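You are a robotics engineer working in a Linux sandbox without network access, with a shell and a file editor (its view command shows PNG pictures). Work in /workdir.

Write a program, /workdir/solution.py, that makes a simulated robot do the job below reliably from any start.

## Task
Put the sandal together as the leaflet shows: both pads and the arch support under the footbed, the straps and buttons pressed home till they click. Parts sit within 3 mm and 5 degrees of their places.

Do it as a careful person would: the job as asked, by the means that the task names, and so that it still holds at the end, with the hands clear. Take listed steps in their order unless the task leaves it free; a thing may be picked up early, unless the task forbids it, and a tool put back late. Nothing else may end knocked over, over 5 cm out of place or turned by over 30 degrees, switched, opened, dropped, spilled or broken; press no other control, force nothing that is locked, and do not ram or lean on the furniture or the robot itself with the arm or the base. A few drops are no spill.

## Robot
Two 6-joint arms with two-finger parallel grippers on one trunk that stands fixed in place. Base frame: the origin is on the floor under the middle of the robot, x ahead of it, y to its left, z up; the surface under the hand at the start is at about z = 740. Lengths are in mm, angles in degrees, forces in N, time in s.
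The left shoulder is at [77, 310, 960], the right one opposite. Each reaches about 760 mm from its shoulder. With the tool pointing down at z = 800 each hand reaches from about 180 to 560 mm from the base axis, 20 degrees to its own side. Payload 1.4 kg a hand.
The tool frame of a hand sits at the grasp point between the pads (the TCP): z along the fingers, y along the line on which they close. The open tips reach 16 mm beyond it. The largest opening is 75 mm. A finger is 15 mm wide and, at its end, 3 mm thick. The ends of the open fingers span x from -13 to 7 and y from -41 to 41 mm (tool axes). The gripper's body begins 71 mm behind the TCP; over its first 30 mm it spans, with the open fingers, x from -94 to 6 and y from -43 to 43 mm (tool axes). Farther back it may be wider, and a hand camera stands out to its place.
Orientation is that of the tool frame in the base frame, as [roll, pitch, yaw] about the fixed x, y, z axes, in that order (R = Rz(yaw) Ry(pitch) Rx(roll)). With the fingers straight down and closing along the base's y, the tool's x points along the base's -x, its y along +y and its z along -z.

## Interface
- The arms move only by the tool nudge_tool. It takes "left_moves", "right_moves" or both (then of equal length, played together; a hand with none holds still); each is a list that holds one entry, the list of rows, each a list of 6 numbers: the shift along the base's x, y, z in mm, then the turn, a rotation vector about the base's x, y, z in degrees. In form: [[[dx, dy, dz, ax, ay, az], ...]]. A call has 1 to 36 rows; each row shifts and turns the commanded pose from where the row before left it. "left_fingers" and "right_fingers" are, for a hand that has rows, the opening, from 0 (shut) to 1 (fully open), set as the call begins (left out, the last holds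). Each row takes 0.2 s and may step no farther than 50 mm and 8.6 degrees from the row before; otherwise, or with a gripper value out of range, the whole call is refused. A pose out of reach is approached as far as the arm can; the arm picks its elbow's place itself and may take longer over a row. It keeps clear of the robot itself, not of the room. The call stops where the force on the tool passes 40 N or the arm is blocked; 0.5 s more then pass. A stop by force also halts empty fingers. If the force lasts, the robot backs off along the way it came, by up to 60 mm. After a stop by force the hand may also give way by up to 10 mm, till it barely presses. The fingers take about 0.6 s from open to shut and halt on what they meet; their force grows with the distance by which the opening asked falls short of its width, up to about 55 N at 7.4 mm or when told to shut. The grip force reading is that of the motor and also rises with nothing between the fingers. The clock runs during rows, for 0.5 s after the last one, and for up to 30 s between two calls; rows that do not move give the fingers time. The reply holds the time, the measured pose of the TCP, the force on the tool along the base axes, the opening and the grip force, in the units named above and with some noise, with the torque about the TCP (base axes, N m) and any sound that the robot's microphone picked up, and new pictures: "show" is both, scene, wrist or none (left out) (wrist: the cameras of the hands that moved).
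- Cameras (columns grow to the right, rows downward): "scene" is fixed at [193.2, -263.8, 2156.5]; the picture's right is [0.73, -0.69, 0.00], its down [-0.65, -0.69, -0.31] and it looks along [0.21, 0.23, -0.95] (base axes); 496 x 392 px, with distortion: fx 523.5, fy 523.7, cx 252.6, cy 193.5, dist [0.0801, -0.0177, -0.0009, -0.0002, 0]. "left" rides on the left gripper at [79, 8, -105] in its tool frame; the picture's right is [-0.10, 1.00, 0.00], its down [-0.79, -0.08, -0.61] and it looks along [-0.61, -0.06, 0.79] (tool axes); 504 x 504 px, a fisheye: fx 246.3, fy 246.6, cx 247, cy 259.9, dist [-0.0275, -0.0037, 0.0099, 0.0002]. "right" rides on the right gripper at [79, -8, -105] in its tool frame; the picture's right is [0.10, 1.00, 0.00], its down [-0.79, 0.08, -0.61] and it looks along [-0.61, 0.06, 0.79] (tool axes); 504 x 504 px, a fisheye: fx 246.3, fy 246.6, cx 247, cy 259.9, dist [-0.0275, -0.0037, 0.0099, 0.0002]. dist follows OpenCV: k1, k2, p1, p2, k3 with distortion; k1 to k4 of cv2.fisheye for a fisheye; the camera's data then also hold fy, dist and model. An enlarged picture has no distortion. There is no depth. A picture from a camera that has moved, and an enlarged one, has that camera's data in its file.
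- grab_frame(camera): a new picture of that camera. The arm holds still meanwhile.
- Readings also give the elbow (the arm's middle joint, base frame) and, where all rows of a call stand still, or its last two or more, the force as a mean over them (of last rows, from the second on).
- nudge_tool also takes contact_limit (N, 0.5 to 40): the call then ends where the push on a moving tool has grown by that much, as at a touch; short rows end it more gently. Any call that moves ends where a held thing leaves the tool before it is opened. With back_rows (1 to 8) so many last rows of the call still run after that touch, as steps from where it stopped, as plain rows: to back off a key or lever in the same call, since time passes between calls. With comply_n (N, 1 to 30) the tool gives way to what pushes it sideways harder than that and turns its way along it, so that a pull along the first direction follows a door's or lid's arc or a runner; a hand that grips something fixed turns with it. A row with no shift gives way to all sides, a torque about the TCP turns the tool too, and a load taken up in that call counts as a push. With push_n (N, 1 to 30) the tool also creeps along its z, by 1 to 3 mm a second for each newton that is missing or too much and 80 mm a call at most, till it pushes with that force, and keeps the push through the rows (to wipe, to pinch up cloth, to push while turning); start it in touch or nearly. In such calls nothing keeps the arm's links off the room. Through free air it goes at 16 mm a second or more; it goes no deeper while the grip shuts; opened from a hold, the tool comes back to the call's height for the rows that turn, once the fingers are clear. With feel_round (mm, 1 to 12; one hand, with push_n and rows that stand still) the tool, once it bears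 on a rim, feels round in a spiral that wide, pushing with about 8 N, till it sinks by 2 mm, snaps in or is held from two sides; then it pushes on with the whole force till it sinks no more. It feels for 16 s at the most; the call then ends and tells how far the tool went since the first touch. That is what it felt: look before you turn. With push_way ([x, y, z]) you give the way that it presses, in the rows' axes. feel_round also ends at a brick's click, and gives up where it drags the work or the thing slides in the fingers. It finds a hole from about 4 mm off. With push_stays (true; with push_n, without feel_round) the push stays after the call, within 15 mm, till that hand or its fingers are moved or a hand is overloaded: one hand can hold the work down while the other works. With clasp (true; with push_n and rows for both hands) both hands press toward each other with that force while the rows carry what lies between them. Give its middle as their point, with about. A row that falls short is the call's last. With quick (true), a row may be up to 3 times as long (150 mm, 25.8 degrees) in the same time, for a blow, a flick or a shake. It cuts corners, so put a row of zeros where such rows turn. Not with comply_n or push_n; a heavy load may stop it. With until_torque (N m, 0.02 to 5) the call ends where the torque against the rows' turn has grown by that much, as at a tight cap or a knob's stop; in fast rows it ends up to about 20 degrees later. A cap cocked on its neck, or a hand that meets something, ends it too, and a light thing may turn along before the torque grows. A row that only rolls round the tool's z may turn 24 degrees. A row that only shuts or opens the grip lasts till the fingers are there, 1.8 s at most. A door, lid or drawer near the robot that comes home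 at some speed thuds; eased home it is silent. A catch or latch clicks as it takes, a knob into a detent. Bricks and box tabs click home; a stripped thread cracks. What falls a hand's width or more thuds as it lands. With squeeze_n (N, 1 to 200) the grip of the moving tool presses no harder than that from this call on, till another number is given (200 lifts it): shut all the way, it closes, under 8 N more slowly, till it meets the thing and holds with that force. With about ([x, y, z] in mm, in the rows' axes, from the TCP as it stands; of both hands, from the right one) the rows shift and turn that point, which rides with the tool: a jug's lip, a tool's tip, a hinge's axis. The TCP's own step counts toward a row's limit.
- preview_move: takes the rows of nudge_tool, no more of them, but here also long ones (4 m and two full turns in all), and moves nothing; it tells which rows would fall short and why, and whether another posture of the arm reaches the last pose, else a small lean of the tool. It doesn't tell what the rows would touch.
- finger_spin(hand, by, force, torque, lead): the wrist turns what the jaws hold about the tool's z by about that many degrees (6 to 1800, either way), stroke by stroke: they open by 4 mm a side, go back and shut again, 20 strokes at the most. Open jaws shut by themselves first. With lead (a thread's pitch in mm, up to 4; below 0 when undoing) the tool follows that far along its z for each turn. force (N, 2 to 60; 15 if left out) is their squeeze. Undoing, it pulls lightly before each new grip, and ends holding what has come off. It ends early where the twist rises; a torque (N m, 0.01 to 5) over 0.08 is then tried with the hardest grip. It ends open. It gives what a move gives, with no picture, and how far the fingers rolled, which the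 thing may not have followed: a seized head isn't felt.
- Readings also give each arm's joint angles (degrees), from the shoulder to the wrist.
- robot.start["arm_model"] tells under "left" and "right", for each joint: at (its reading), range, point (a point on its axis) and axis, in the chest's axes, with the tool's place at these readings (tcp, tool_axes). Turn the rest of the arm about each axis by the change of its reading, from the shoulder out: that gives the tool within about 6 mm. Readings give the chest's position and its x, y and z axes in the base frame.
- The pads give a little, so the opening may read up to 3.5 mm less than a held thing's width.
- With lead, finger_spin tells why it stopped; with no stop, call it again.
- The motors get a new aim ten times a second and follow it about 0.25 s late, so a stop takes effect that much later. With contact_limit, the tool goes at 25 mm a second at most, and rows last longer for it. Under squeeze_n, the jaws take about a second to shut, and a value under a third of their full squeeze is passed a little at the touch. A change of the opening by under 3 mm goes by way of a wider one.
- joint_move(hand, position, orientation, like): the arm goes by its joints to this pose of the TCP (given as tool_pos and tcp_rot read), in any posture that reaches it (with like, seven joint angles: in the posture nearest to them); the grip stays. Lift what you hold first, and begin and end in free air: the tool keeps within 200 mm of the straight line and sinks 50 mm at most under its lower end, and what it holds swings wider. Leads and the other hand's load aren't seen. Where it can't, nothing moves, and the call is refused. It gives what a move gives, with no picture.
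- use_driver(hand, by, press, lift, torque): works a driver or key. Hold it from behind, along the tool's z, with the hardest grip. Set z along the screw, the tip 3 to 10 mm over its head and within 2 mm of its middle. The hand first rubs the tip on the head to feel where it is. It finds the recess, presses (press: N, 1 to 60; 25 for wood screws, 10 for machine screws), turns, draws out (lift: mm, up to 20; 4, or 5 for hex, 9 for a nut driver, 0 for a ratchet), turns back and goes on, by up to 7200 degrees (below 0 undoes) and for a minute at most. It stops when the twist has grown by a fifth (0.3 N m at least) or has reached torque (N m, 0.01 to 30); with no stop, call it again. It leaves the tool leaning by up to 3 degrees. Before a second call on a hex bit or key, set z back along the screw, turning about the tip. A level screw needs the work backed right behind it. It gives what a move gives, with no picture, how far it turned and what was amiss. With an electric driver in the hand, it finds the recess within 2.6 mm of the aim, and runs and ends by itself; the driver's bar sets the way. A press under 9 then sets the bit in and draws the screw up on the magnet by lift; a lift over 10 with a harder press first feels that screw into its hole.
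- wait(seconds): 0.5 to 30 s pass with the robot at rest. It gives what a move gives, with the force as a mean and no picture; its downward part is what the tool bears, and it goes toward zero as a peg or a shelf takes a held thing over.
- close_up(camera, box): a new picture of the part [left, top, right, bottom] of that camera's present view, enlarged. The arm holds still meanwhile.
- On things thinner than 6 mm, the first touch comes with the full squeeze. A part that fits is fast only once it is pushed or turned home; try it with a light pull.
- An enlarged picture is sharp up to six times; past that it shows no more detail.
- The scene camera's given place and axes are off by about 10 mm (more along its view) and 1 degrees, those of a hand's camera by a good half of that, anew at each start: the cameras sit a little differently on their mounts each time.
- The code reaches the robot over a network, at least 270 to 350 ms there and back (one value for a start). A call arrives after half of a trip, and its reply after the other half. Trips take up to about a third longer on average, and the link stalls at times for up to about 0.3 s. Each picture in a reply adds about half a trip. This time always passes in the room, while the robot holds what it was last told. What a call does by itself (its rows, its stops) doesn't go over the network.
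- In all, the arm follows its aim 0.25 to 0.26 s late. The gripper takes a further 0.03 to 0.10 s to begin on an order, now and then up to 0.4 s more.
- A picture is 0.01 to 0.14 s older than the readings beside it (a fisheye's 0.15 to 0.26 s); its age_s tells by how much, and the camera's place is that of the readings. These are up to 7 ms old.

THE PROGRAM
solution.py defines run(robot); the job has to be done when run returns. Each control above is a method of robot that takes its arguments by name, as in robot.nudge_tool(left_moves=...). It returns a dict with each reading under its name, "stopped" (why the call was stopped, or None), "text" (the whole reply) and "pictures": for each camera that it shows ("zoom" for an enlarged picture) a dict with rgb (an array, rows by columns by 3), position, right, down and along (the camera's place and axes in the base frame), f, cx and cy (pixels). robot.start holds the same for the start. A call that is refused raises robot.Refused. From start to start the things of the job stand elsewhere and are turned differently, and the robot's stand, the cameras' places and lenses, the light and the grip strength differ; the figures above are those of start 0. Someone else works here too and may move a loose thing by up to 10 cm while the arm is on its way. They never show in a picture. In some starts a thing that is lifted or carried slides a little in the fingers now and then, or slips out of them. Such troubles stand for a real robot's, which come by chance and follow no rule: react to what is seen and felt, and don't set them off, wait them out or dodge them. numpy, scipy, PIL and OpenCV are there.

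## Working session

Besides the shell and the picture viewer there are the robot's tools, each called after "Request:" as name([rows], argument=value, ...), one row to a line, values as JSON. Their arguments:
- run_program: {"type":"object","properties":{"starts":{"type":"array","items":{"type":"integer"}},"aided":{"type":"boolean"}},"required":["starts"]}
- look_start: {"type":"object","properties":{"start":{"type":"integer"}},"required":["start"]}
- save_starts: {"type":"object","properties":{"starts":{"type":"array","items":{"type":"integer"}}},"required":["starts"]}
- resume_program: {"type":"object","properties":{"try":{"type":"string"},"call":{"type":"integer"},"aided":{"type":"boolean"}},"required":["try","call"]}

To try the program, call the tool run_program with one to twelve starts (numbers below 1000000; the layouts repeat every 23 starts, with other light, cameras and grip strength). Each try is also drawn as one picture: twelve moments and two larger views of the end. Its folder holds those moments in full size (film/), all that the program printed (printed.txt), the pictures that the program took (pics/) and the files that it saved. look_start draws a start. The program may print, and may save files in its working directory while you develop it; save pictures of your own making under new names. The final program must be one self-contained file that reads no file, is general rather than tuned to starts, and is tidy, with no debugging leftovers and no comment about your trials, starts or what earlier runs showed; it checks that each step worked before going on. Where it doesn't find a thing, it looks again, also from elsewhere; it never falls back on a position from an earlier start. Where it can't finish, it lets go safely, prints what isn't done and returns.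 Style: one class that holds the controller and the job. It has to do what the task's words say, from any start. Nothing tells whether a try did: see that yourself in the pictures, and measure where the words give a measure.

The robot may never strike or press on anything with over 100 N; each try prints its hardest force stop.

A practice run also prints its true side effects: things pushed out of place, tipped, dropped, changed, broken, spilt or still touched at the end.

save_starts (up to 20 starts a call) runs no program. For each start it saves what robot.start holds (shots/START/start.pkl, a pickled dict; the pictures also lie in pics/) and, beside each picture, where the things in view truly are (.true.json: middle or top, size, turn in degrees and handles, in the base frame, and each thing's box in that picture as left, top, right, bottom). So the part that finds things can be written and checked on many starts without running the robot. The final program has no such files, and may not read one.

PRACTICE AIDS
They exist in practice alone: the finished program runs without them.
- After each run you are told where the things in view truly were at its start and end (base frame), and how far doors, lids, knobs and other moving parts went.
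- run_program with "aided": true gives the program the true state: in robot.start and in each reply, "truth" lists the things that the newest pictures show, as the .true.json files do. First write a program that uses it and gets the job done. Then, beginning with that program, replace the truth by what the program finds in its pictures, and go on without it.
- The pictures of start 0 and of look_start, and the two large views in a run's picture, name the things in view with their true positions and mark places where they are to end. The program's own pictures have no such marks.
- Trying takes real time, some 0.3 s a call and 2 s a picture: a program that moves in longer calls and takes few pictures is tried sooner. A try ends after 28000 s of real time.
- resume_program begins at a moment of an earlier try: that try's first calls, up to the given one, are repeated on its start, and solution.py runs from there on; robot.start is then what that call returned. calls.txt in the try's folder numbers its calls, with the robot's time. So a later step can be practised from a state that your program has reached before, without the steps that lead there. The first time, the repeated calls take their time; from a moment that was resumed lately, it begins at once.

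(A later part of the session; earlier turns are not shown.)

```bash
cd /workdir && cat src/50_vision.py src/60_room.py
```

```text
# ---------------------------------------------------------------- fitting shapes to pictures

EDGE_BIAS = 0.1


def edge_rows(shape, T, view, reach, count):
    """The distances (pixels) from a shape's outline to the picture's edges, and how a step of T changes them."""
    seen = inv(view.pose) @ T
    outline = contour(shape, seen, view, count, reach)
    if len(outline.u) < 4:
        return np.zeros((0, 6)), np.zeros(0), np.zeros(0), np.zeros(0)
    points = apply(seen, outline.P)
    pixels = np.clip(reach * view.cam["f"] / np.median(np.linalg.norm(points, axis=1)), 2, 40)
    offset, clear = find_edges(view, outline, round(pixels))
    slope = np.stack([((project(view.cam, points + 0.01 * a) - outline.u) * outline.n).sum(1) / 0.01
                      for a in np.eye(3)], 1) @ view.pose[:3, :3].T
    lever = outline.P @ T[:3, :3].T
    return np.c_[slope, np.radians(np.cross(lever, slope))], offset, clear, np.full(len(clear), pixels)


def robust_step(J, offset, clear, pixels, stiffness, prior):
    """The step that best meets edge rows and a prior step; its information, and which rows it meets."""
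    step = np.zeros(len(prior))
    for _ in range(4):
        weight = clear / (1 + ((offset - J @ step) / np.maximum(0.5, pixels / 4)) ** 2) / np.maximum(1.5, pixels / 3) ** 2
        information = J.T @ (J * weight[:, None])
        step = np.linalg.solve(information + np.diag(stiffness), J.T @ (weight * offset) + stiffness * prior)
    return step, information, (np.abs(offset - J @ step) < np.maximum(0.8, pixels / 4)) * np.minimum(1, 2 * clear)


def fit(shape, T, views, reaches, spread, count=240, slack=0.01, drift=0.0):
    """Moves a shape from T onto the edges of the views.

    Edges are sought within each of the reaches (mm) in turn. spread tells how far T may be off,
    and slack how far each view; all edges may also show a little too far out or in. Gives the
    pose, what the edges tell about it (an information matrix), and the share and the number of
    outline points that lie on an edge.
    """
    start, drift = T, np.zeros((len(views), 3)) + drift
    stiffness = 1 / np.square(np.r_[np.repeat(spread, 6 // len(spread)), np.full(drift.size, slack), EDGE_BIAS])
    for reach in reaches:
        rows = [edge_rows(shape, shift(d) @ T, view, reach, count) for view, d in zip(views, drift)]
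        J, offset, clear, pixels = map(np.concatenate, zip(*rows))
        J = np.c_[J, block_diag(*(row[0][:, :3] for row in rows)), pixels / reach]
        step, information, hits = robust_step(J, offset, clear, pixels, stiffness, np.r_[gap(start, T), -drift.ravel(), 0])
        T, drift = moved(T, step[:6]), drift + step[6:-1].reshape(-1, 3)
    return Record(pose=T, information=information[:6, :6], share=hits.sum() / max(len(hits), 20), hits=hits.sum(), drift=drift)


def best_of(fits, enough=0.93):
    """The best of some fits, or the first that is good enough."""
    best = None
    for found in fits:
        best = found if best is None or found.share > best.share else best
        if best.share > enough:
            break
    return best


def jogged(T, distance):
    """A pose, and the six poses at a distance from it."""
    return shift(np.vstack([np.zeros(3), np.eye(3), -np.eye(3)]) * distance) @ T


# ---------------------------------------------------------------- finding things by their colour

# Each colour's range of log brightness, log red over green and log green over blue, against the table's grey.
COLOURS = {
    "green": ((-0.9, 0.3), (-0.8, -0.17), (0.08, 0.6)), "black": ((-2.5, -0.65), (-0.1, 0.12), (-0.2, 0.1)),
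    "white": ((0.35, 1.5), (-0.06, 0.1), (-0.06, 0.12)), "tan": ((-0.4, 0.5), (0.18, 0.36), (0.3, 0.52)),
    "orange": ((-0.8, 0.5), (0.5, 0.9), (0.5, 1.3)), "yellow": ((-0.9, 0.7), (0.08, 0.3), (0.7, 2)),
    "brass": ((-1.2, 0.5), (0.1, 0.45), (0.6, 2)), "red": ((-1.2, 0.3), (0.65, 1.6), (-0.1, 0.3)),
    "blue": ((-1.2, 0.4), (-1, -0.1), (-1, -0.25))}


def likeness(view, colour):
    """How much each pixel looks like a colour (0 to 1)."""
    if colour not in view.likeness:
        logs = np.log((view.rgb + np.float32(3)) / np.float32(view.grey + 3))
        features = logs @ np.float32([BRIGHT, (1, -1, 0), (0, 1, -1)]).T
        low, high = np.float32(COLOURS[colour]).T
        slack = np.float32([0.3, 0.1, 0.12]) + 0.15 * np.abs(np.clip(0, low, high)) * np.float32([0, 1, 1])
        outside = (features - np.clip(features, low, high)) / slack
        view.likeness = {colour: np.clip(1 - np.sqrt(outside ** 2 @ np.ones(3, np.float32)), 0, 1)}
    return view.likeness[colour]


def plan_view(views, colour, corner, cell, size):
    """The likeness to a colour of a level grid of places from a corner on, as a mean over the views that see them."""
    coarse = np.array(size) // 4 + 1
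    x, y = np.meshgrid(*((np.arange(n) * 4 + 1.5) * cell for n in coarse), indexing="ij")
    places = np.c_[x.ravel(), y.ravel(), np.zeros(x.size)] + corner
    total, weight = np.float32(0), np.float32(0.4)
    for view in views:
        pixels = np.float32(project(view.cam, apply(inv(view.pose), places))).reshape(*coarse, 2)
        pixels = cv2.resize(pixels, None, fx=4, fy=4)[:size[0], :size[1]]
        free = cv2.remap(view.unexplained, pixels, None, cv2.INTER_NEAREST)
        total, weight = total + free * sample(likeness(view, colour), pixels), weight + free
    return total / weight


def explain(views, part):
    """Takes the pixels that show a part out of all further searches."""
    for view in views:
        col, row = np.clip(project(view.cam, apply(inv(view.pose) @ part.pose, part.skin)), 0, 503).astype(int).T
        cover = np.zeros_like(view.mask)
        cover[row, col] = 1
        view.unexplained[(cv2.dilate(cover, np.ones((7, 7))) > 0) & (likeness(view, part.colour) > 0.1)] = 0


def centring(part, T, view):
    """The shift across the line of sight that brings a small part onto the nearest patch of its colour and size."""
    middle = apply(inv(view.pose) @ T, part.middle)
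    pixel, radius = project(view.cam, middle)[0], part.radius * view.cam["f"] / norm(middle)
    patches = cv2.GaussianBlur(likeness(view, part.colour) * (view.mask == 0), (0, 0), radius / 2, borderType=cv2.BORDER_CONSTANT)
    spots = np.indices(patches.shape)[::-1].reshape(2, -1).T
    patches = patches.ravel() * (patches == cv2.dilate(patches, np.ones((5, 5)))).ravel()
    pixel = spots[(patches / (6 + np.linalg.norm(spots - pixel, axis=1) / radius)).argmax()] if patches.max() > 0.1 else pixel
    return view.pose[:3, :3] @ (rays(view.cam, pixel)[0] * norm(middle) - middle)


def levelled(part, T):
    """The pose next to T in which a part would lie on a level surface."""
    ups = (part.rests[:, None] @ part.folds)[..., 2, :3].reshape(-1, 3)
    middle = apply(T, part.middle)
    return shift(middle) @ swing(T[:3, :3] @ ups[(ups @ T[2, :3]).argmax()], Z) @ shift(-middle) @ T


def fit_closely(part, T, views, flat):
    """Fits a loose part to enlarged views. On flat ground it takes more to believe that it lies tilted."""
    middle, small = apply(T, part.middle), part.radius < 40
    drift = np.array([centring(part, T, view) for view in views]) if small else 0.0
    if len(part.folds) > 2:
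        tilts = [0] + [180] * (len(part.rests) > 2) + [30] * 6 + [90] * 6 + [140] * 6 * (len(part.rests) > 2)
        starts = shift(middle) @ about(Z, np.arange(len(tilts)) * 60.0) @ about(Y, np.array(tilts, float)) @ shift(-part.middle)
    else:
        level = levelled(part, T)
        length = level[:3, np.ptp(part.skin, axis=0).argmax()]
        starts = [level, T, *shift(middle) @ about(length, np.array([-25.0, 25, -50, 50, 90])) @ shift(-middle) @ level]
    reaches = (3, 2, 2, 1.5, 1, 0.7) if part.radius < 30 else (8, 6, 4, 3, 2, 1.5, 1, 0.7)
    free = best_of((fit(part.shape, start, views, reaches, (8, 20), 140, 3, drift) for start in starts), 0.95 if small else 0.8)
    level = best_of(fit(part.shape, levelled(part, start), views, reaches, (8, 8, 8, 0.5, 0.5, 20), 140, 3, drift)
                    for start in (free.pose, starts[0]))
    return level if level.share + (0.2 if flat else 0.02) > free.share else free


def fit_nearby(part, view):
    """Fits a part whose pose is nearly known to a single view."""
    if part.radius > 30:
        return best_of((fit(part.shape, T, [view], (6, 4, 3, 2, 1.5, 1, 0.7), (6, 6, 3, 1.5, 1.5, 3)) for T in jogged(part.pose, 6)), 0.7)
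    starts = jogged(shift(centring(part, part.pose, view)) @ part.pose, 3.5)
    return best_of((fit(part.shape, T, [view], (3, 2, 2, 1.5, 1, 0.7), (4, 4, 2, 1.5, 1.5, 3), 140) for T in starts), 0.85)


def surroundings(part, T):
    """Points round a part, for framing a picture of it."""
    points = part.skin[:200]
    return apply(T, points + 7 * unit(points - part.middle))


def nearest(views, point, count):
    """The views that show a point from nearest by."""
    def distance(view):
        seen = apply(inv(view.pose), point)
        col, row = np.clip(project(view.cam, seen)[0], 0, 503).astype(int)
        return norm(seen) + (0 if view.unexplained[row, col] else 1000)
    return sorted(views, key=distance)[:count]


def postures(part, count):
    """The ways in which a part may lie at the origin, in count steps round the vertical."""
    yaws = about(Z, np.arange(count) * 360 / count)
    return np.array([yaw @ rest for rest in part.rests
                     for yaw in (yaws if abs(rest[2, 2]) < 0.5 else yaws[:max(1, count // len(part.folds))])])


def guesses(views, colour, marks, poses, low, high, count, surround=40, heights=None):
    """Where between the corners low and high, in one of the poses, marks best stand out in a colour.

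    Places under a map of heights do not count.
    """
    radius = np.linalg.norm(marks - marks.mean(0), axis=1).max()
    cell = np.clip(radius / 10, 4, 10)
    points = np.round(apply(poses, marks) / cell).astype(int)
    reach = np.abs(points[..., :2]).max() + 3
    size = np.ceil((np.array(high) - low) / cell).astype(int) + 1
    corner = np.array(low) - reach * cell
    floor = 0 if heights is None else heights[cells(np.moveaxis(np.indices(size + 2 * reach), 0, -1) * cell + corner)]
    field = {}
    for k in np.unique(points[..., 2]):
        layer = plan_view(views, colour, [*corner, TABLE + k * cell], cell, size + 2 * reach)
        layer -= cv2.GaussianBlur(layer, (0, 0), min(8 + 0.6 * radius, surround) / cell)
        field[k] = np.where(TABLE + k * cell + 12 > floor, layer, -0.1)
    top, best = np.full(size, -1.0), np.zeros(size, int)
    for n, cloud in enumerate(points + [reach, reach, 0]):
        score = sum(field[k][i:i + size[0], j:j + size[1]] for i, j, k in cloud) / len(marks)
        best[score > top] = n
        top = np.maximum(top, score)
    out = []
    for _ in range(count):
        i, j = np.unravel_index(top.argmax(), top.shape)
        out.append((top[i, j], shift(np.r_[low + np.array([i, j]) * cell, TABLE]) @ poses[best[i, j]]))
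        cv2.circle(top, (int(j), int(i)), int(min(radius + 5, 2 * surround) / cell), -1, -1)
    return out


# ---------------------------------------------------------------- free space, as a map of heights

CELL, MAP_CORNER, MAP_SIZE = 2.0, np.array([-150.0, -900.0]), np.array([560, 860])
MARGINS = np.float32([1, 3, 6, 12, 24, 44])


def cells(points):
    index = np.clip((points[..., :2] - MAP_CORNER) / CELL + 0.5, 0, MAP_SIZE - 1).astype(np.int32)
    return index[..., 0], index[..., 1]


def area(points):
    """The map's cells within the convex hull of points."""
    corners = cv2.convexHull(np.column_stack(cells(points)[::-1]))
    return cv2.fillConvexPoly(np.zeros(MAP_SIZE, np.uint8), corners, 1) > 0


def distance_to(region):
    return cv2.distanceTransform(np.uint8(~region), cv2.DIST_L2, 5) * CELL


def on_map(heights, points):
    np.maximum.at(heights, cells(points), points[:, 2])


def swell(heights):
    """The heights with all things grown sideways by each of the margins."""
    layers = [heights]
    for radius in np.diff(np.ceil(MARGINS / CELL), prepend=0).astype(int):
        layers.append(cv2.dilate(layers[-1], cv2.getStructuringElement(cv2.MORPH_ELLIPSE, (2 * radius + 1,) * 2)))
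    return layers[1:]


def clearance(room, points):
    """How far points keep from all things in a swollen map, up to the last margin."""
    index, z = np.ravel_multi_index(cells(points), MAP_SIZE), np.float32(points[..., 2])
    return np.max([np.minimum(z - layer.take(index), margin) for layer, margin in zip(room, MARGINS)], 0)


def crowding(room, poses, openings):
    """A cost for how near a hand in these poses comes to things; its tips may come nearest."""
    wanted = np.clip(3 + 0.2 * (16 - HAND[:, 2]), 0, 16)
    costs = [np.zeros(0)]
    for first in range(0, len(poses), 1000):
        some = slice(first, first + 1000)
        lack = (1 - clearance(room, apply(poses[some], HAND + OPENS * openings[some, None, None])) / wanted).max(-1)
        costs.append(np.where(lack < 0.85, 12 * np.maximum(lack, 0) ** 2, np.inf))
    return np.concatenate(costs)
```

```bash
cd /workdir && sed -n 1,450p src/70_job.py
```

```text
# ---------------------------------------------------------------- the job

# Where the right hand looks at the table from (x, y, z, pitch, yaw, lean); the left hand mirrors them.
LOOKOUTS = [(240, -300, 1010, 3, 0, 0), (290, -310, 1000, 0, -70, 12), (350, -330, 1000, 5, 80, -32),
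            (490, -320, 1090, 38, 60, -15), (460, -310, 1060, 30, 0, 0), (520, -110, 1090, 35, -60, 0),
            (300, -110, 1010, 8, 15, 0), (310, -240, 900, -8, -15, 0)]
APPROACH = 35.0  # from how far back a hand comes to a part, or with it to its place
REGRIP = 14.0  # the cost of setting a part down on its way
PULL = 11.0  # a sole that costs more to grip is first drawn nearer
ATTEMPTS = 8
RISES = [(0, 0), (50, 0), (110, 20), (190, 60)]  # up and toward the shoulder, at either end of a way


class SandalJob:
    def __init__(self, robot):
        self.robot = robot
        self.readings = robot.start
        self.arms = [self.make_arm(hand, side) for hand, side in zip(HANDS, (1, -1))]
        self.outsole = make_outsole()
        self.steps = make_steps()
        self.footbed = self.steps[3]
        self.boards = [make_board(), make_board()]
        self.leaflet = make_leaflet()
        self.parts = [self.outsole] + self.steps
        self.sockets = np.zeros(MAP_SIZE, bool)
        self.chest = np.array(robot.start["chest position"])
        self.anchors, self.sightings = [], []
        self.clicked = False
        self.setbacks = (RuntimeError, robot.Refused)

    def make_arm(self, hand, side):
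        start = self.robot.start
        pivots = start["arm_model"][hand]["point"]
        arm = Record(hand=hand, side=side, base=shift(np.add(start["chest position"], [*pivots[0][:2], pivots[1][2]])),
                     errors=USUAL_ERRORS.copy(), lag=np.zeros(6), sag=np.zeros(6), samples=0, parked=False,
                     held=None, grip=None, span=0.0, picked_at=None, lens=start["pictures"][hand], grey=np.full(3, 110, np.float32))
        arm.goal = self.joints(arm)
        arm.mount = frame(CAMERA_AT * [1, side, 1], *(inv(self.read_tool(arm)) @ camera_pose(arm.lens))[:3, :3].T)
        return arm

    # ------------------------------------------------------------ readings and motion

    def read_tool(self, arm):
        roll, pitch, yaw = self.readings[f"{arm.hand}_tcp_rot"]
        return shift(self.readings[f"{arm.hand}_tool_pos"]) @ about(Z, yaw) @ about(Y, pitch) @ about(X, roll)

    def joints(self, arm):
        return joints_at(inv(arm.base) @ self.read_tool(arm))

    def width(self, arm):
        return self.readings[f"{arm.hand}_gripper_width"]

    def tool(self, arm, q=None):
        """Where the tool truly is, now or at these joint readings."""
        return true_tool(arm.base, self.joints(arm) if q is None else q, arm.errors)

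    def joints_for(self, arm, pose, exact=True):
        """The joint readings at which the tool truly has this pose."""
        q = joints_at(inv(moved(arm.base, arm.errors[12:18])) @ pose @ shift(-arm.errors[18:]))
        return q - (deflection(q - arm.errors[:6], arm.errors) if exact else arm.errors[:6])

    def nudge(self, arm, rows, opening=None, **options):
        """Plays rows of any number. A stop or the loss of the held part is a setback."""
        if opening is not None:
            options[f"{arm.hand}_fingers"] = float(np.clip(opening / FULL_OPENING, 0, 1))
        for first in range(0, len(rows), 36):
            options[f"{arm.hand}_moves"] = [np.round(rows[first:first + 36], 4).tolist()]
            self.readings = self.robot.nudge_tool(**options)
            self.listen(arm)
            if arm.held and self.width(arm) < arm.span / 2:
                part, arm.held = arm.held, None
                raise RuntimeError(f"the {part.name} has slipped out of the {arm.hand} hand")
            if self.readings["stopped"]:
                raise RuntimeError(self.readings["stopped"])

    def listen(self, arm):
        """Notes whether the held part has clicked home. What pops out is the fastened part nearest to the hand."""
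        heard = self.readings.get("heard") or ""
        fastened = [part for part in self.steps if part.seated and part.clicks]
        if "pop" in heard and "snap" not in heard and not (self.clicked and arm.held) and fastened:
            part = min(fastened, key=lambda part: norm(apply(part.pose, part.middle) - self.tool(arm)[:3, 3]))
            part.seated = False
            raise RuntimeError(f"the {part.name} has come loose")
        if "snap" in heard or "pop" in heard:
            self.clicked = heard.rfind("snap") > heard.rfind("pop")

    def start_afresh(self, arm):
        """Counts further moves from where the hand is, wherever its command lies."""
        arm.goal, arm.sag, arm.samples = self.joints(arm), np.zeros(6), 0

    def drive(self, arm, path, opening=None):
        """Plays joint readings, one a row. The command leads each joint by its sag and by its friction."""
        commands = [arm.goal + arm.sag + arm.lag]
        for q in path:
            arm.lag = np.where(np.abs(q - arm.goal) > 0.04, np.sign(q - arm.goal) * FRICTION, arm.lag)
            arm.goal = q
            commands.append(q + arm.sag + arm.lag)
        poses = chain(commands)[:, 6]
        rows = gap(poses[1:], poses[:-1])
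        parts = np.int32(np.maximum(np.linalg.norm(rows[:, :3], axis=1) / 49, np.linalg.norm(rows[:, 3:], axis=1) / 8.5)) + 1
        self.nudge(arm, np.repeat(rows / parts[:, None], parts, 0), opening)

    def glide(self, arm, pose, pace=10.0):
        """Goes along a straight line, by pace in each row."""
        start = self.tool(arm, arm.goal)
        step = gap(pose, start)
        rows = int(max(norm(step[:3]) / pace, norm(step[3:]) / 4)) + 1
        self.drive(arm, self.joints_for(arm, moved(start, np.outer(np.arange(1, rows + 1) / rows, step))))

    def close_in(self, arm, pose, way=-Z):
        """Comes to a pose as if moving along way, and learns how far the joints sag there.

        Every joint takes a run-up, so that its friction is known.
        """
        q = self.joints_for(arm, pose)
        run_up = np.where(self.joints_for(arm, shift(way) @ pose) < q, -RUN_UP, RUN_UP)
        self.drive(arm, [q - run_up, q - run_up / 2, q])
        if norm((self.tool(arm) - pose)[:3, 3]) > 30:
            raise RuntimeError(f"the {arm.hand} hand does not get where it should")
        arm.samples = min(arm.samples + 1, 4)
        short = (arm.goal - self.joints(arm)) / arm.samples
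        arm.sag, arm.goal = arm.sag + short, arm.goal - short

    def press(self, arm, force, rows):
        """Lets the hand creep straight down for so many rows, or back, till it pushes with this force."""
        before = self.joints(arm)
        self.nudge(arm, np.zeros((rows, 6)), push_n=force, push_way=[0, 0, -1])
        arm.goal = arm.goal + self.joints(arm) - before

    def set_fingers(self, arm, opening):
        self.nudge(arm, np.zeros((3, 6)), opening)

    def joint_path(self, arm, stations):
        """Joint readings from here through the stations, one for each row."""
        path = [arm.goal]
        for q in stations:
            poses = chain(np.linspace(path[-1], q, 21))[:, 6]
            steps = gap(poses[1:], poses[:-1])
            rows = 20 * max(np.linalg.norm(steps[:, :3], axis=1).max() / 40, np.linalg.norm(steps[:, 3:], axis=1).max() / 7)
            path += list(np.linspace(path[-1], q, int(rows) + 2)[1:])
        return np.array(path[1:])

    def lifted(self, arm, q, up, back):
        tool = self.tool(arm, q)
        inward = unit((arm.base - tool)[:3, 3] * [1, 1, 0])
        return np.clip(self.joints_for(arm, shift(Z * up + inward * back) @ tool), LOW + 1, HIGH - 1) if up else q

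    def route(self, arm, goal):
        """Stations of a short way to the joint readings goal that keeps clear of everything."""
        start, room = self.joints(arm), self.room(arm)
        points = HAND + OPENS * FULL_OPENING * 0.6
        if arm.held:
            points = np.vstack([points, apply(inv(arm.grip), arm.held.skin[:100])])
        firsts, lasts = ([self.lifted(arm, q, *rise) for rise in RISES] for q in (start, goal))
        routes = np.array([[start, a, b, c, goal] for a in firsts for c in lasts
                           for b in ((a + c) / 2, self.lookout(arm, 0), np.r_[(a + c)[0] / 2, self.lookout(arm, 0)[1:]])])
        tools = self.tool(arm, np.linspace(routes[:, :-1], routes[:, 1:], 10, axis=2))
        steps = gap(tools[:, :, 1:], tools[:, :, :-1])
        length = np.linalg.norm(steps * [1, 1, 1, 2, 2, 2], axis=-1)
        lack = MARGINS[-1] - clearance(room, apply(tools[:, :, 1:], points)).min(-1)
        return routes[(length * (1 + (np.minimum(lack, 70) / 16) ** 4)).sum((1, 2)).argmin(), 1:]

    def travel(self, arm, goal, opening=None):
        """Takes a hand to the joint readings goal, the other one waiting out of its way."""
        for other in self.arms:
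            if other is not arm and not other.parked:
                self.park(other)
        self.follow_route(arm, goal, opening)

    def follow_route(self, arm, goal, opening=None):
        arm.parked = False
        self.start_afresh(arm)
        self.drive(arm, [*self.joint_path(arm, self.route(arm, goal)), goal], opening)

    def park(self, arm):
        self.follow_route(arm, self.lookout(arm, 0))
        arm.parked = True

    def lookout(self, arm, k):
        x, y, z, pitch, yaw, lean = LOOKOUTS[k]
        return self.joints_for(arm, shift((x, -y * arm.side, z)) @ about(Y, -pitch) @ down(-yaw * arm.side, lean))

    # ------------------------------------------------------------ free space

    def standing(self, without=()):
        """The parts whose places are known and that no hand holds."""
        held = [part for arm in self.arms if arm.held for part in self.with_contents(arm.held)]
        away = [part.name for part in (*without, *held)]
        return [part for part in self.parts if part.pose is not None and part.name not in away]

    def with_contents(self, part):
        return [part] + [other for other in self.steps if other.seated and part is self.outsole]

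    def table_top(self):
        """The cells that are surely on the table: those between the things that lie on it."""
        return area(np.vstack([apply(thing.pose, thing.skin[:400]) for thing in self.boards + self.standing()]))

    def leaflet_heights(self):
        top = self.leaflet.shape.V.max(0)
        x, y = np.moveaxis((np.moveaxis(np.indices(MAP_SIZE), 0, -1) * CELL + MAP_CORNER - self.leaflet.pose[:2, 3]) @ self.leaflet.pose[:2, :2], -1, 0)
        return np.float32(TABLE + np.clip(x / top[0], 0, 1) * top[2] * (np.abs(y) < top[1] + 3))

    def ground(self):
        """The heights of all that stays in place. Far from the known table there may be walls."""
        heights = np.full(MAP_SIZE, TABLE, np.float32)
        if self.leaflet.pose is not None:
            shoulders = area(np.array([(0, -330), (0, 330), (200, 330), (200, -330)]))
            known = area(np.argwhere(self.table_top() | shoulders)[::20] * CELL + MAP_CORNER)
            heights += np.maximum(0, distance_to(known) - 70) ** 2 / 25
            for board in self.boards:
                heights[area(apply(board.pose, board.shape.V))] = BOARD_TOP
            heights[self.sockets] = SOCKET_TOP
            heights = np.maximum(heights, self.leaflet_heights())
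        heights[area(self.chest + box(*CHEST, 1000))] = self.chest[2] + CHEST[1, 2]
        return heights

    def heights(self, without=()):
        heights = self.ground()
        for part in self.standing(without):
            on_map(heights, apply(part.pose, part.skin))
        return heights

    def room(self, arm, without=()):
        """What a hand has to keep clear of, the other hand in its waiting place included."""
        heights = self.heights(without)
        other = self.arms[arm is self.arms[0]]
        heights[area(apply(self.tool(other, self.lookout(other, 0)), HAND))] = 1300
        return swell(heights)

    def settled(self, part, T):
        """A measured pose, raised or lowered till the part rests on what is under it."""
        points = apply(T, part.skin)
        under = cv2.erode(self.heights(self.with_contents(part)), np.ones((5, 5)))
        return raised(T, np.clip((under[cells(points)] - points[:, 2]).max(), -10, 10))

    def vantage(self, part, earlier=()):
        """A hand and its joint readings for a good look at a part, from elsewhere than the earlier views."""
        best, point = (np.inf, None, None), apply(part.pose, part.middle)
        pitch, yaw, distance = (a.ravel() for a in np.meshgrid([-20, 0, 15, 30, 45], range(-90, 91, 30), [0, 50, 110, 200]))
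        distance = distance + max(210, 2.2 * part.radius)
        for arm in self.arms:
            turns = about(Z, heading(point - arm.base[:3, 3])) @ about(Y, -pitch) @ about(Z, yaw) @ down()
            poses = shift(point) @ turns @ shift(-apply(arm.mount, np.outer(distance, (0, -0.3, 0.95))))
            q = self.joints_for(arm, poses)
            toward = unit((poses @ arm.mount)[:, :3, 3] - point)
            room = self.room(arm, [part])
            free = clearance(room, apply(poses, HAND + OPENS * FULL_OPENING)).min(-1)
            sight = clearance(room, point + toward[:, None] * np.outer(distance, np.linspace(0.12, 0.9, 25))[..., None]).min(-1)
            cost = strain(q) + (44 - free) ** 2 / 100 + 10 * np.clip(1 - sight / 12, 0, 2) + distance / 50 + 10 * (1 - toward[:, 2]) + arm.parked
            for view in earlier:
                cost += 8 * np.exp(-(np.linalg.norm(toward - unit(view.pose[:3, 3] - point), axis=1) / 0.6) ** 2)
            if cost.min() < best[0] and not arm.held:
                best = (cost.min(), arm, q[cost.argmin()])
        return best[1:]

    # ------------------------------------------------------------ pictures

    def view(self, arm, cam):
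        """A hand camera's picture, with the joint readings and the opening that belong to it."""
        view = make_view(cam, self.tool(arm) @ arm.mount)
        view.arm, view.q, view.width = arm, self.joints(arm), self.width(arm)
        view.mask = self.robot_mask(view)
        view.grey, view.likeness, view.unexplained = arm.grey, {}, 1 - view.mask
        return view

    def robot_mask(self, view):
        """Where the robot itself, or the rim of the lens, fills a view."""
        to_camera = inv(view.pose)
        clouds = [apply(inv(view.arm.mount), piece) for piece in hand_pieces(view.width)[2:-1]]
        edges = np.linspace(*CHEST[:, 1], 12)
        clouds += [apply(to_camera, self.chest + box((CHEST[0, 0], a, CHEST[0, 2]), (CHEST[1, 0], b, CHEST[1, 2]), 40))
                   for a, b in zip(edges, edges[1:])]
        for arm in self.arms:
            frames = arm.base @ chain(self.joints(arm))
            clouds += [apply(to_camera, middle + ball(ARM_RADIUS)) for middle in arm_balls(frames)[:10 if arm is view.arm else 12]]
            if arm is not view.arm:
                clouds += [apply(to_camera @ frames[6], piece) for piece in hand_pieces(self.width(arm))]
        clouds += [apply(inv(view.arm.mount), piece) for piece in hand_pieces(view.width)[:2]]
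        mask = cv2.dilate(np.uint8(cv2.blur(view.rgb.max(2), (5, 5)) < 7), np.ones((13, 13)))
        for cloud in clouds:
            cloud = cloud[unit(cloud)[:, 2] > 0.2]
            if len(cloud) > 2:
                cv2.fillConvexPoly(mask, cv2.convexHull(np.int32(np.round(project(view.cam, cloud)))), 1)
        return cv2.dilate(mask, np.ones((5, 5)))

    def picture(self, arm):
        return self.view(arm, self.robot.grab_frame(camera=arm.hand)["pictures"][arm.hand])

    def close_up(self, arm, points):
        """An enlarged picture round points that are given in the camera's axes."""
        pixels = np.clip(project(arm.lens, points), 0, 503)
        half = np.clip(np.ptp(pixels, axis=0).max() / 2 + 6, 42, 125)
        middle = np.clip((pixels.min(0) + pixels.max(0)) / 2, half, 503 - half)
        frame_box = [int(v) for v in (*(middle - half), *(middle + half))]
        return self.view(arm, self.robot.close_up(camera=arm.hand, box=frame_box)["pictures"]["zoom"])

    def look_at(self, arm, points):
        """A picture that shows these points, enlarged if they allow it."""
        points = apply(inv(self.tool(arm) @ arm.mount), points)
        return self.close_up(arm, points) if np.ptp(project(arm.lens, points), axis=0).max() < 300 else self.picture(arm)

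    # ------------------------------------------------------------ calibration

    def fit_mount(self, arm, views):
        """Finds how the camera sits on the hand from pictures of the fingers."""
        nominal = arm.mount
        for reach in 6, 6, 5, 4, 3, 2, 1.5, 1, 0.6:
            rows = [edge_rows(finger_shape(view.width), np.eye(4), make_view(view.cam, arm.mount), reach, 200) for view in views]
            J, offset, clear, pixels = map(np.concatenate, zip(*rows))
            J = -np.c_[J[:, :3], J[:, 3:] - np.radians(np.cross(arm.mount[:3, 3], J[:, :3]))]
            step, _, _ = robust_step(J, offset, clear, pixels, np.repeat([0.3, 10], 3), gap(nominal, arm.mount))
            arm.mount = moved(arm.mount, step)

    def sight(self, view, anchor, found):
        """Notes where a view shows a thing that lies flat, the anchor with this number."""
        floor = np.diag(np.repeat([0.5, 0.15], 3) ** 2)
        noise = np.linalg.inv(found.information + 1e-5 * np.eye(6)) + floor
        self.sightings.append(Record(arm=view.arm, q=view.q, anchor=anchor, root=np.linalg.inv(np.linalg.cholesky(noise)),
                                     seen=view.arm.mount @ inv(view.pose) @ found.pose))

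    def calibrate(self):
        """Fits the errors of both arms, and the places of the anchors, to all sightings."""
        if not self.sightings:
            return
        hand = np.array([HANDS.index(sighting.arm.hand) for sighting in self.sightings])
        base = np.array([arm.base for arm in self.arms])[hand]
        q, anchor, root, seen = (np.array([getattr(s, key) for s in self.sightings]) for key in ("q", "anchor", "root", "seen"))
        n = len(USUAL_ERRORS)

        def unpack(x):
            steps = np.zeros((len(self.anchors), 6))
            steps[:, [0, 1, 5]] = x[2 * n:].reshape(-1, 3) * [100, 100, 30]
            return USUAL_ERRORS + x[:2 * n].reshape(2, n) * ERROR_SPREAD, moved(np.array(self.anchors), steps)

        def misfit(x):
            errors, anchors = unpack(x)
            off = np.einsum("nij,nj->ni", root, gap(true_tool(base, q, errors[hand]) @ seen, anchors[anchor]))
            return np.r_[x, (off / (1 + (off ** 2).sum(1, keepdims=True) / 20) ** 0.35).ravel()]

        first = [(arm.errors - USUAL_ERRORS) / ERROR_SPREAD for arm in self.arms] + [np.zeros(3 * len(self.anchors))]
        errors, anchors = unpack(least_squares(misfit, np.concatenate(first), ftol=1e-4, max_nfev=15).x)
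        self.anchors = list(anchors)
        for arm, values in zip(self.arms, errors):
            arm.errors = values

    def find_boards(self, views):
        """Finds both boards and calibrates the arms by them."""
        board = self.boards[0]
        poses = raised(postures(board, 48), BOARD_TOP - TABLE)
        self.anchors = [T for _, T in guesses(views, "green", board.skin[:90], poses, (50, -700), (750, 600), 2, 100)]
        for reaches in (30, 30, 20, 12, 6), (12, 6, 3), (4, 2, 1):
            self.sightings = []
            for view in views:
                view.pose = self.tool(view.arm, view.q) @ view.arm.mount
                for k, T in enumerate(self.anchors):
                    found = fit(board.shape, T, [view], reaches, (reaches[0], reaches[0] / 6))
                    if found.share > 0.45 and found.hits > 40:
                        self.sight(view, k, found)
            self.calibrate()
        for view in views:
            view.pose = self.tool(view.arm, view.q) @ view.arm.mount
        for board, T in zip(self.boards, self.anchors):
            board.pose = T

    def measure_grey(self, views):
        """Takes the table's grey, as each hand camera shows it, from between and round the boards."""
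        a, b = (board.pose for board in self.boards)
        rim = np.c_[np.vstack([oblong(300, 300, 20), circle(205)]), np.zeros(56)]
        places = np.vstack([apply(a, rim), apply(b, rim), apply(shift((a + b)[:3, 3] / 2), rim * 0.6)])
        for arm in self.arms:
            colours = []
            for view in (view for view in views if view.arm is arm):
                col, row = np.clip(project(view.cam, apply(inv(view.pose), places)), 0, 503).astype(int).T
                colours.append(view.rgb[row, col][view.mask[row, col] == 0])
            colours = np.vstack(colours) + 3.0
            tints = np.log(colours / colours.mean(1, keepdims=True))
            arm.grey = np.median(colours[np.linalg.norm(tints - np.median(tints, 0), axis=1) < 0.08], 0) - 3
        for view in views:
            view.grey, view.likeness = view.arm.grey, {}

    # ------------------------------------------------------------ finding the parts

    def look_round(self, calibrating=False):
        """Pictures of the whole table from the lookouts of both hands."""
        views = []
        for arm in self.arms:
            own = []
            for k in range(len(LOOKOUTS)):
                self.travel(arm, self.lookout(arm, k), FULL_OPENING)
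                own.append(self.picture(arm))
            if calibrating:
                fingers = [self.close_up(arm, apply(inv(arm.mount), finger_rings(FULL_OPENING)[:, :6].reshape(-1, 3)))]
                self.travel(arm, self.lookout(arm, 0), 20)
                fingers.append(self.close_up(arm, apply(inv(arm.mount), finger_rings(20)[:, :7].reshape(-1, 3))))
                self.fit_mount(arm, own[-3:] + fingers)
            views += own
        return views

    def find_leaflet(self, views):
        right, left = sorted((board.pose[:3, 3] for board in self.boards), key=lambda middle: middle[1])
        facing = heading(left - right) - 90
        middle = ((left + right) / 2 + about(Z, facing)[:3, 0] * 200)[:2]
        (_, T), = guesses(views, "white", self.leaflet.border, about(Z, facing + np.arange(-45, 46, 3.0)), middle - 300, middle + 300, 1)
        self.leaflet.pose = fit(self.leaflet.shape, T, views, (20, 12, 6, 4), (30, 30, 5, 0.3, 1, 10), 80).pose

    def find_part(self, part, views):
        """The pose in which a part best meets what is still unexplained in the views.

        The outsole is sought by the footbed or the toe strap where those cover it. Near where a part was, it is likelier.
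        """
        mark = [other for other in self.with_contents(part) if other.colour in (part.colour, "tan", "red")][-1]
        marks = apply(mark.seat if mark.seated else np.eye(4), mark.skin[:90])
        middles = np.array([board.pose[:2, 3] for board in self.boards])
        poses = raised(postures(part, 48) if part.radius > 30 else part.rests[:1], 4)
        options = guesses(views, mark.colour, marks, poses, middles.min(0) - 280, middles.max(0) + 280, 14, heights=self.leaflet_heights())
        shape, best = self.whole(part).shape, (-np.inf, options[0][1])
        for score, T in options:
            score = np.sqrt(max(score, 0)) * 0.5 ** sum(norm(apply(T, part.middle) - place) < 25 for place in part.missed)
            if part.pose is not None and norm((T - part.pose)[:2, 3]) > 130:
                score *= 0.7
            if score * 0.85 > best[0]:
                found = fit(shape, T, nearest(views, T[:3, 3], 7), (10, 7, 5, 3, 2), (8, 10), 60, 1)
                best = max(best, (score * found.share, found.pose), key=lambda option: option[0])
        self.note("find", part, Record(score=best[0], at=best[1][:3, 3].round()))
        return best[1]

    def find_parts(self, views):
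        explain(views, self.leaflet)
        for part in sorted([self.outsole] + self.to_do(), key=lambda part: -part.radius):
            self.put(part, self.find_part(part, views))
            for found in self.with_contents(part):
                explain(views, found)

    def find_sockets(self, views):
        boards = np.logical_or(*(area(apply(board.pose, board.shape.V)) for board in self.boards))
        self.sockets = boards & (plan_view(views, "tan", [*MAP_CORNER, SOCKET_TOP], CELL, MAP_SIZE) > 0.4)

    def survey(self):
        """Finds all parts; the first time, it also finds what stands about them and calibrates the arms."""
        first = self.outsole.pose is None
        views = self.look_round(first)
        if first:
            self.find_boards(views)
            self.measure_grey(views)
            self.find_leaflet(views)
        self.find_parts(views)
        if first:
            self.find_sockets(views)
        self.note("survey", self.outsole, Record())
```

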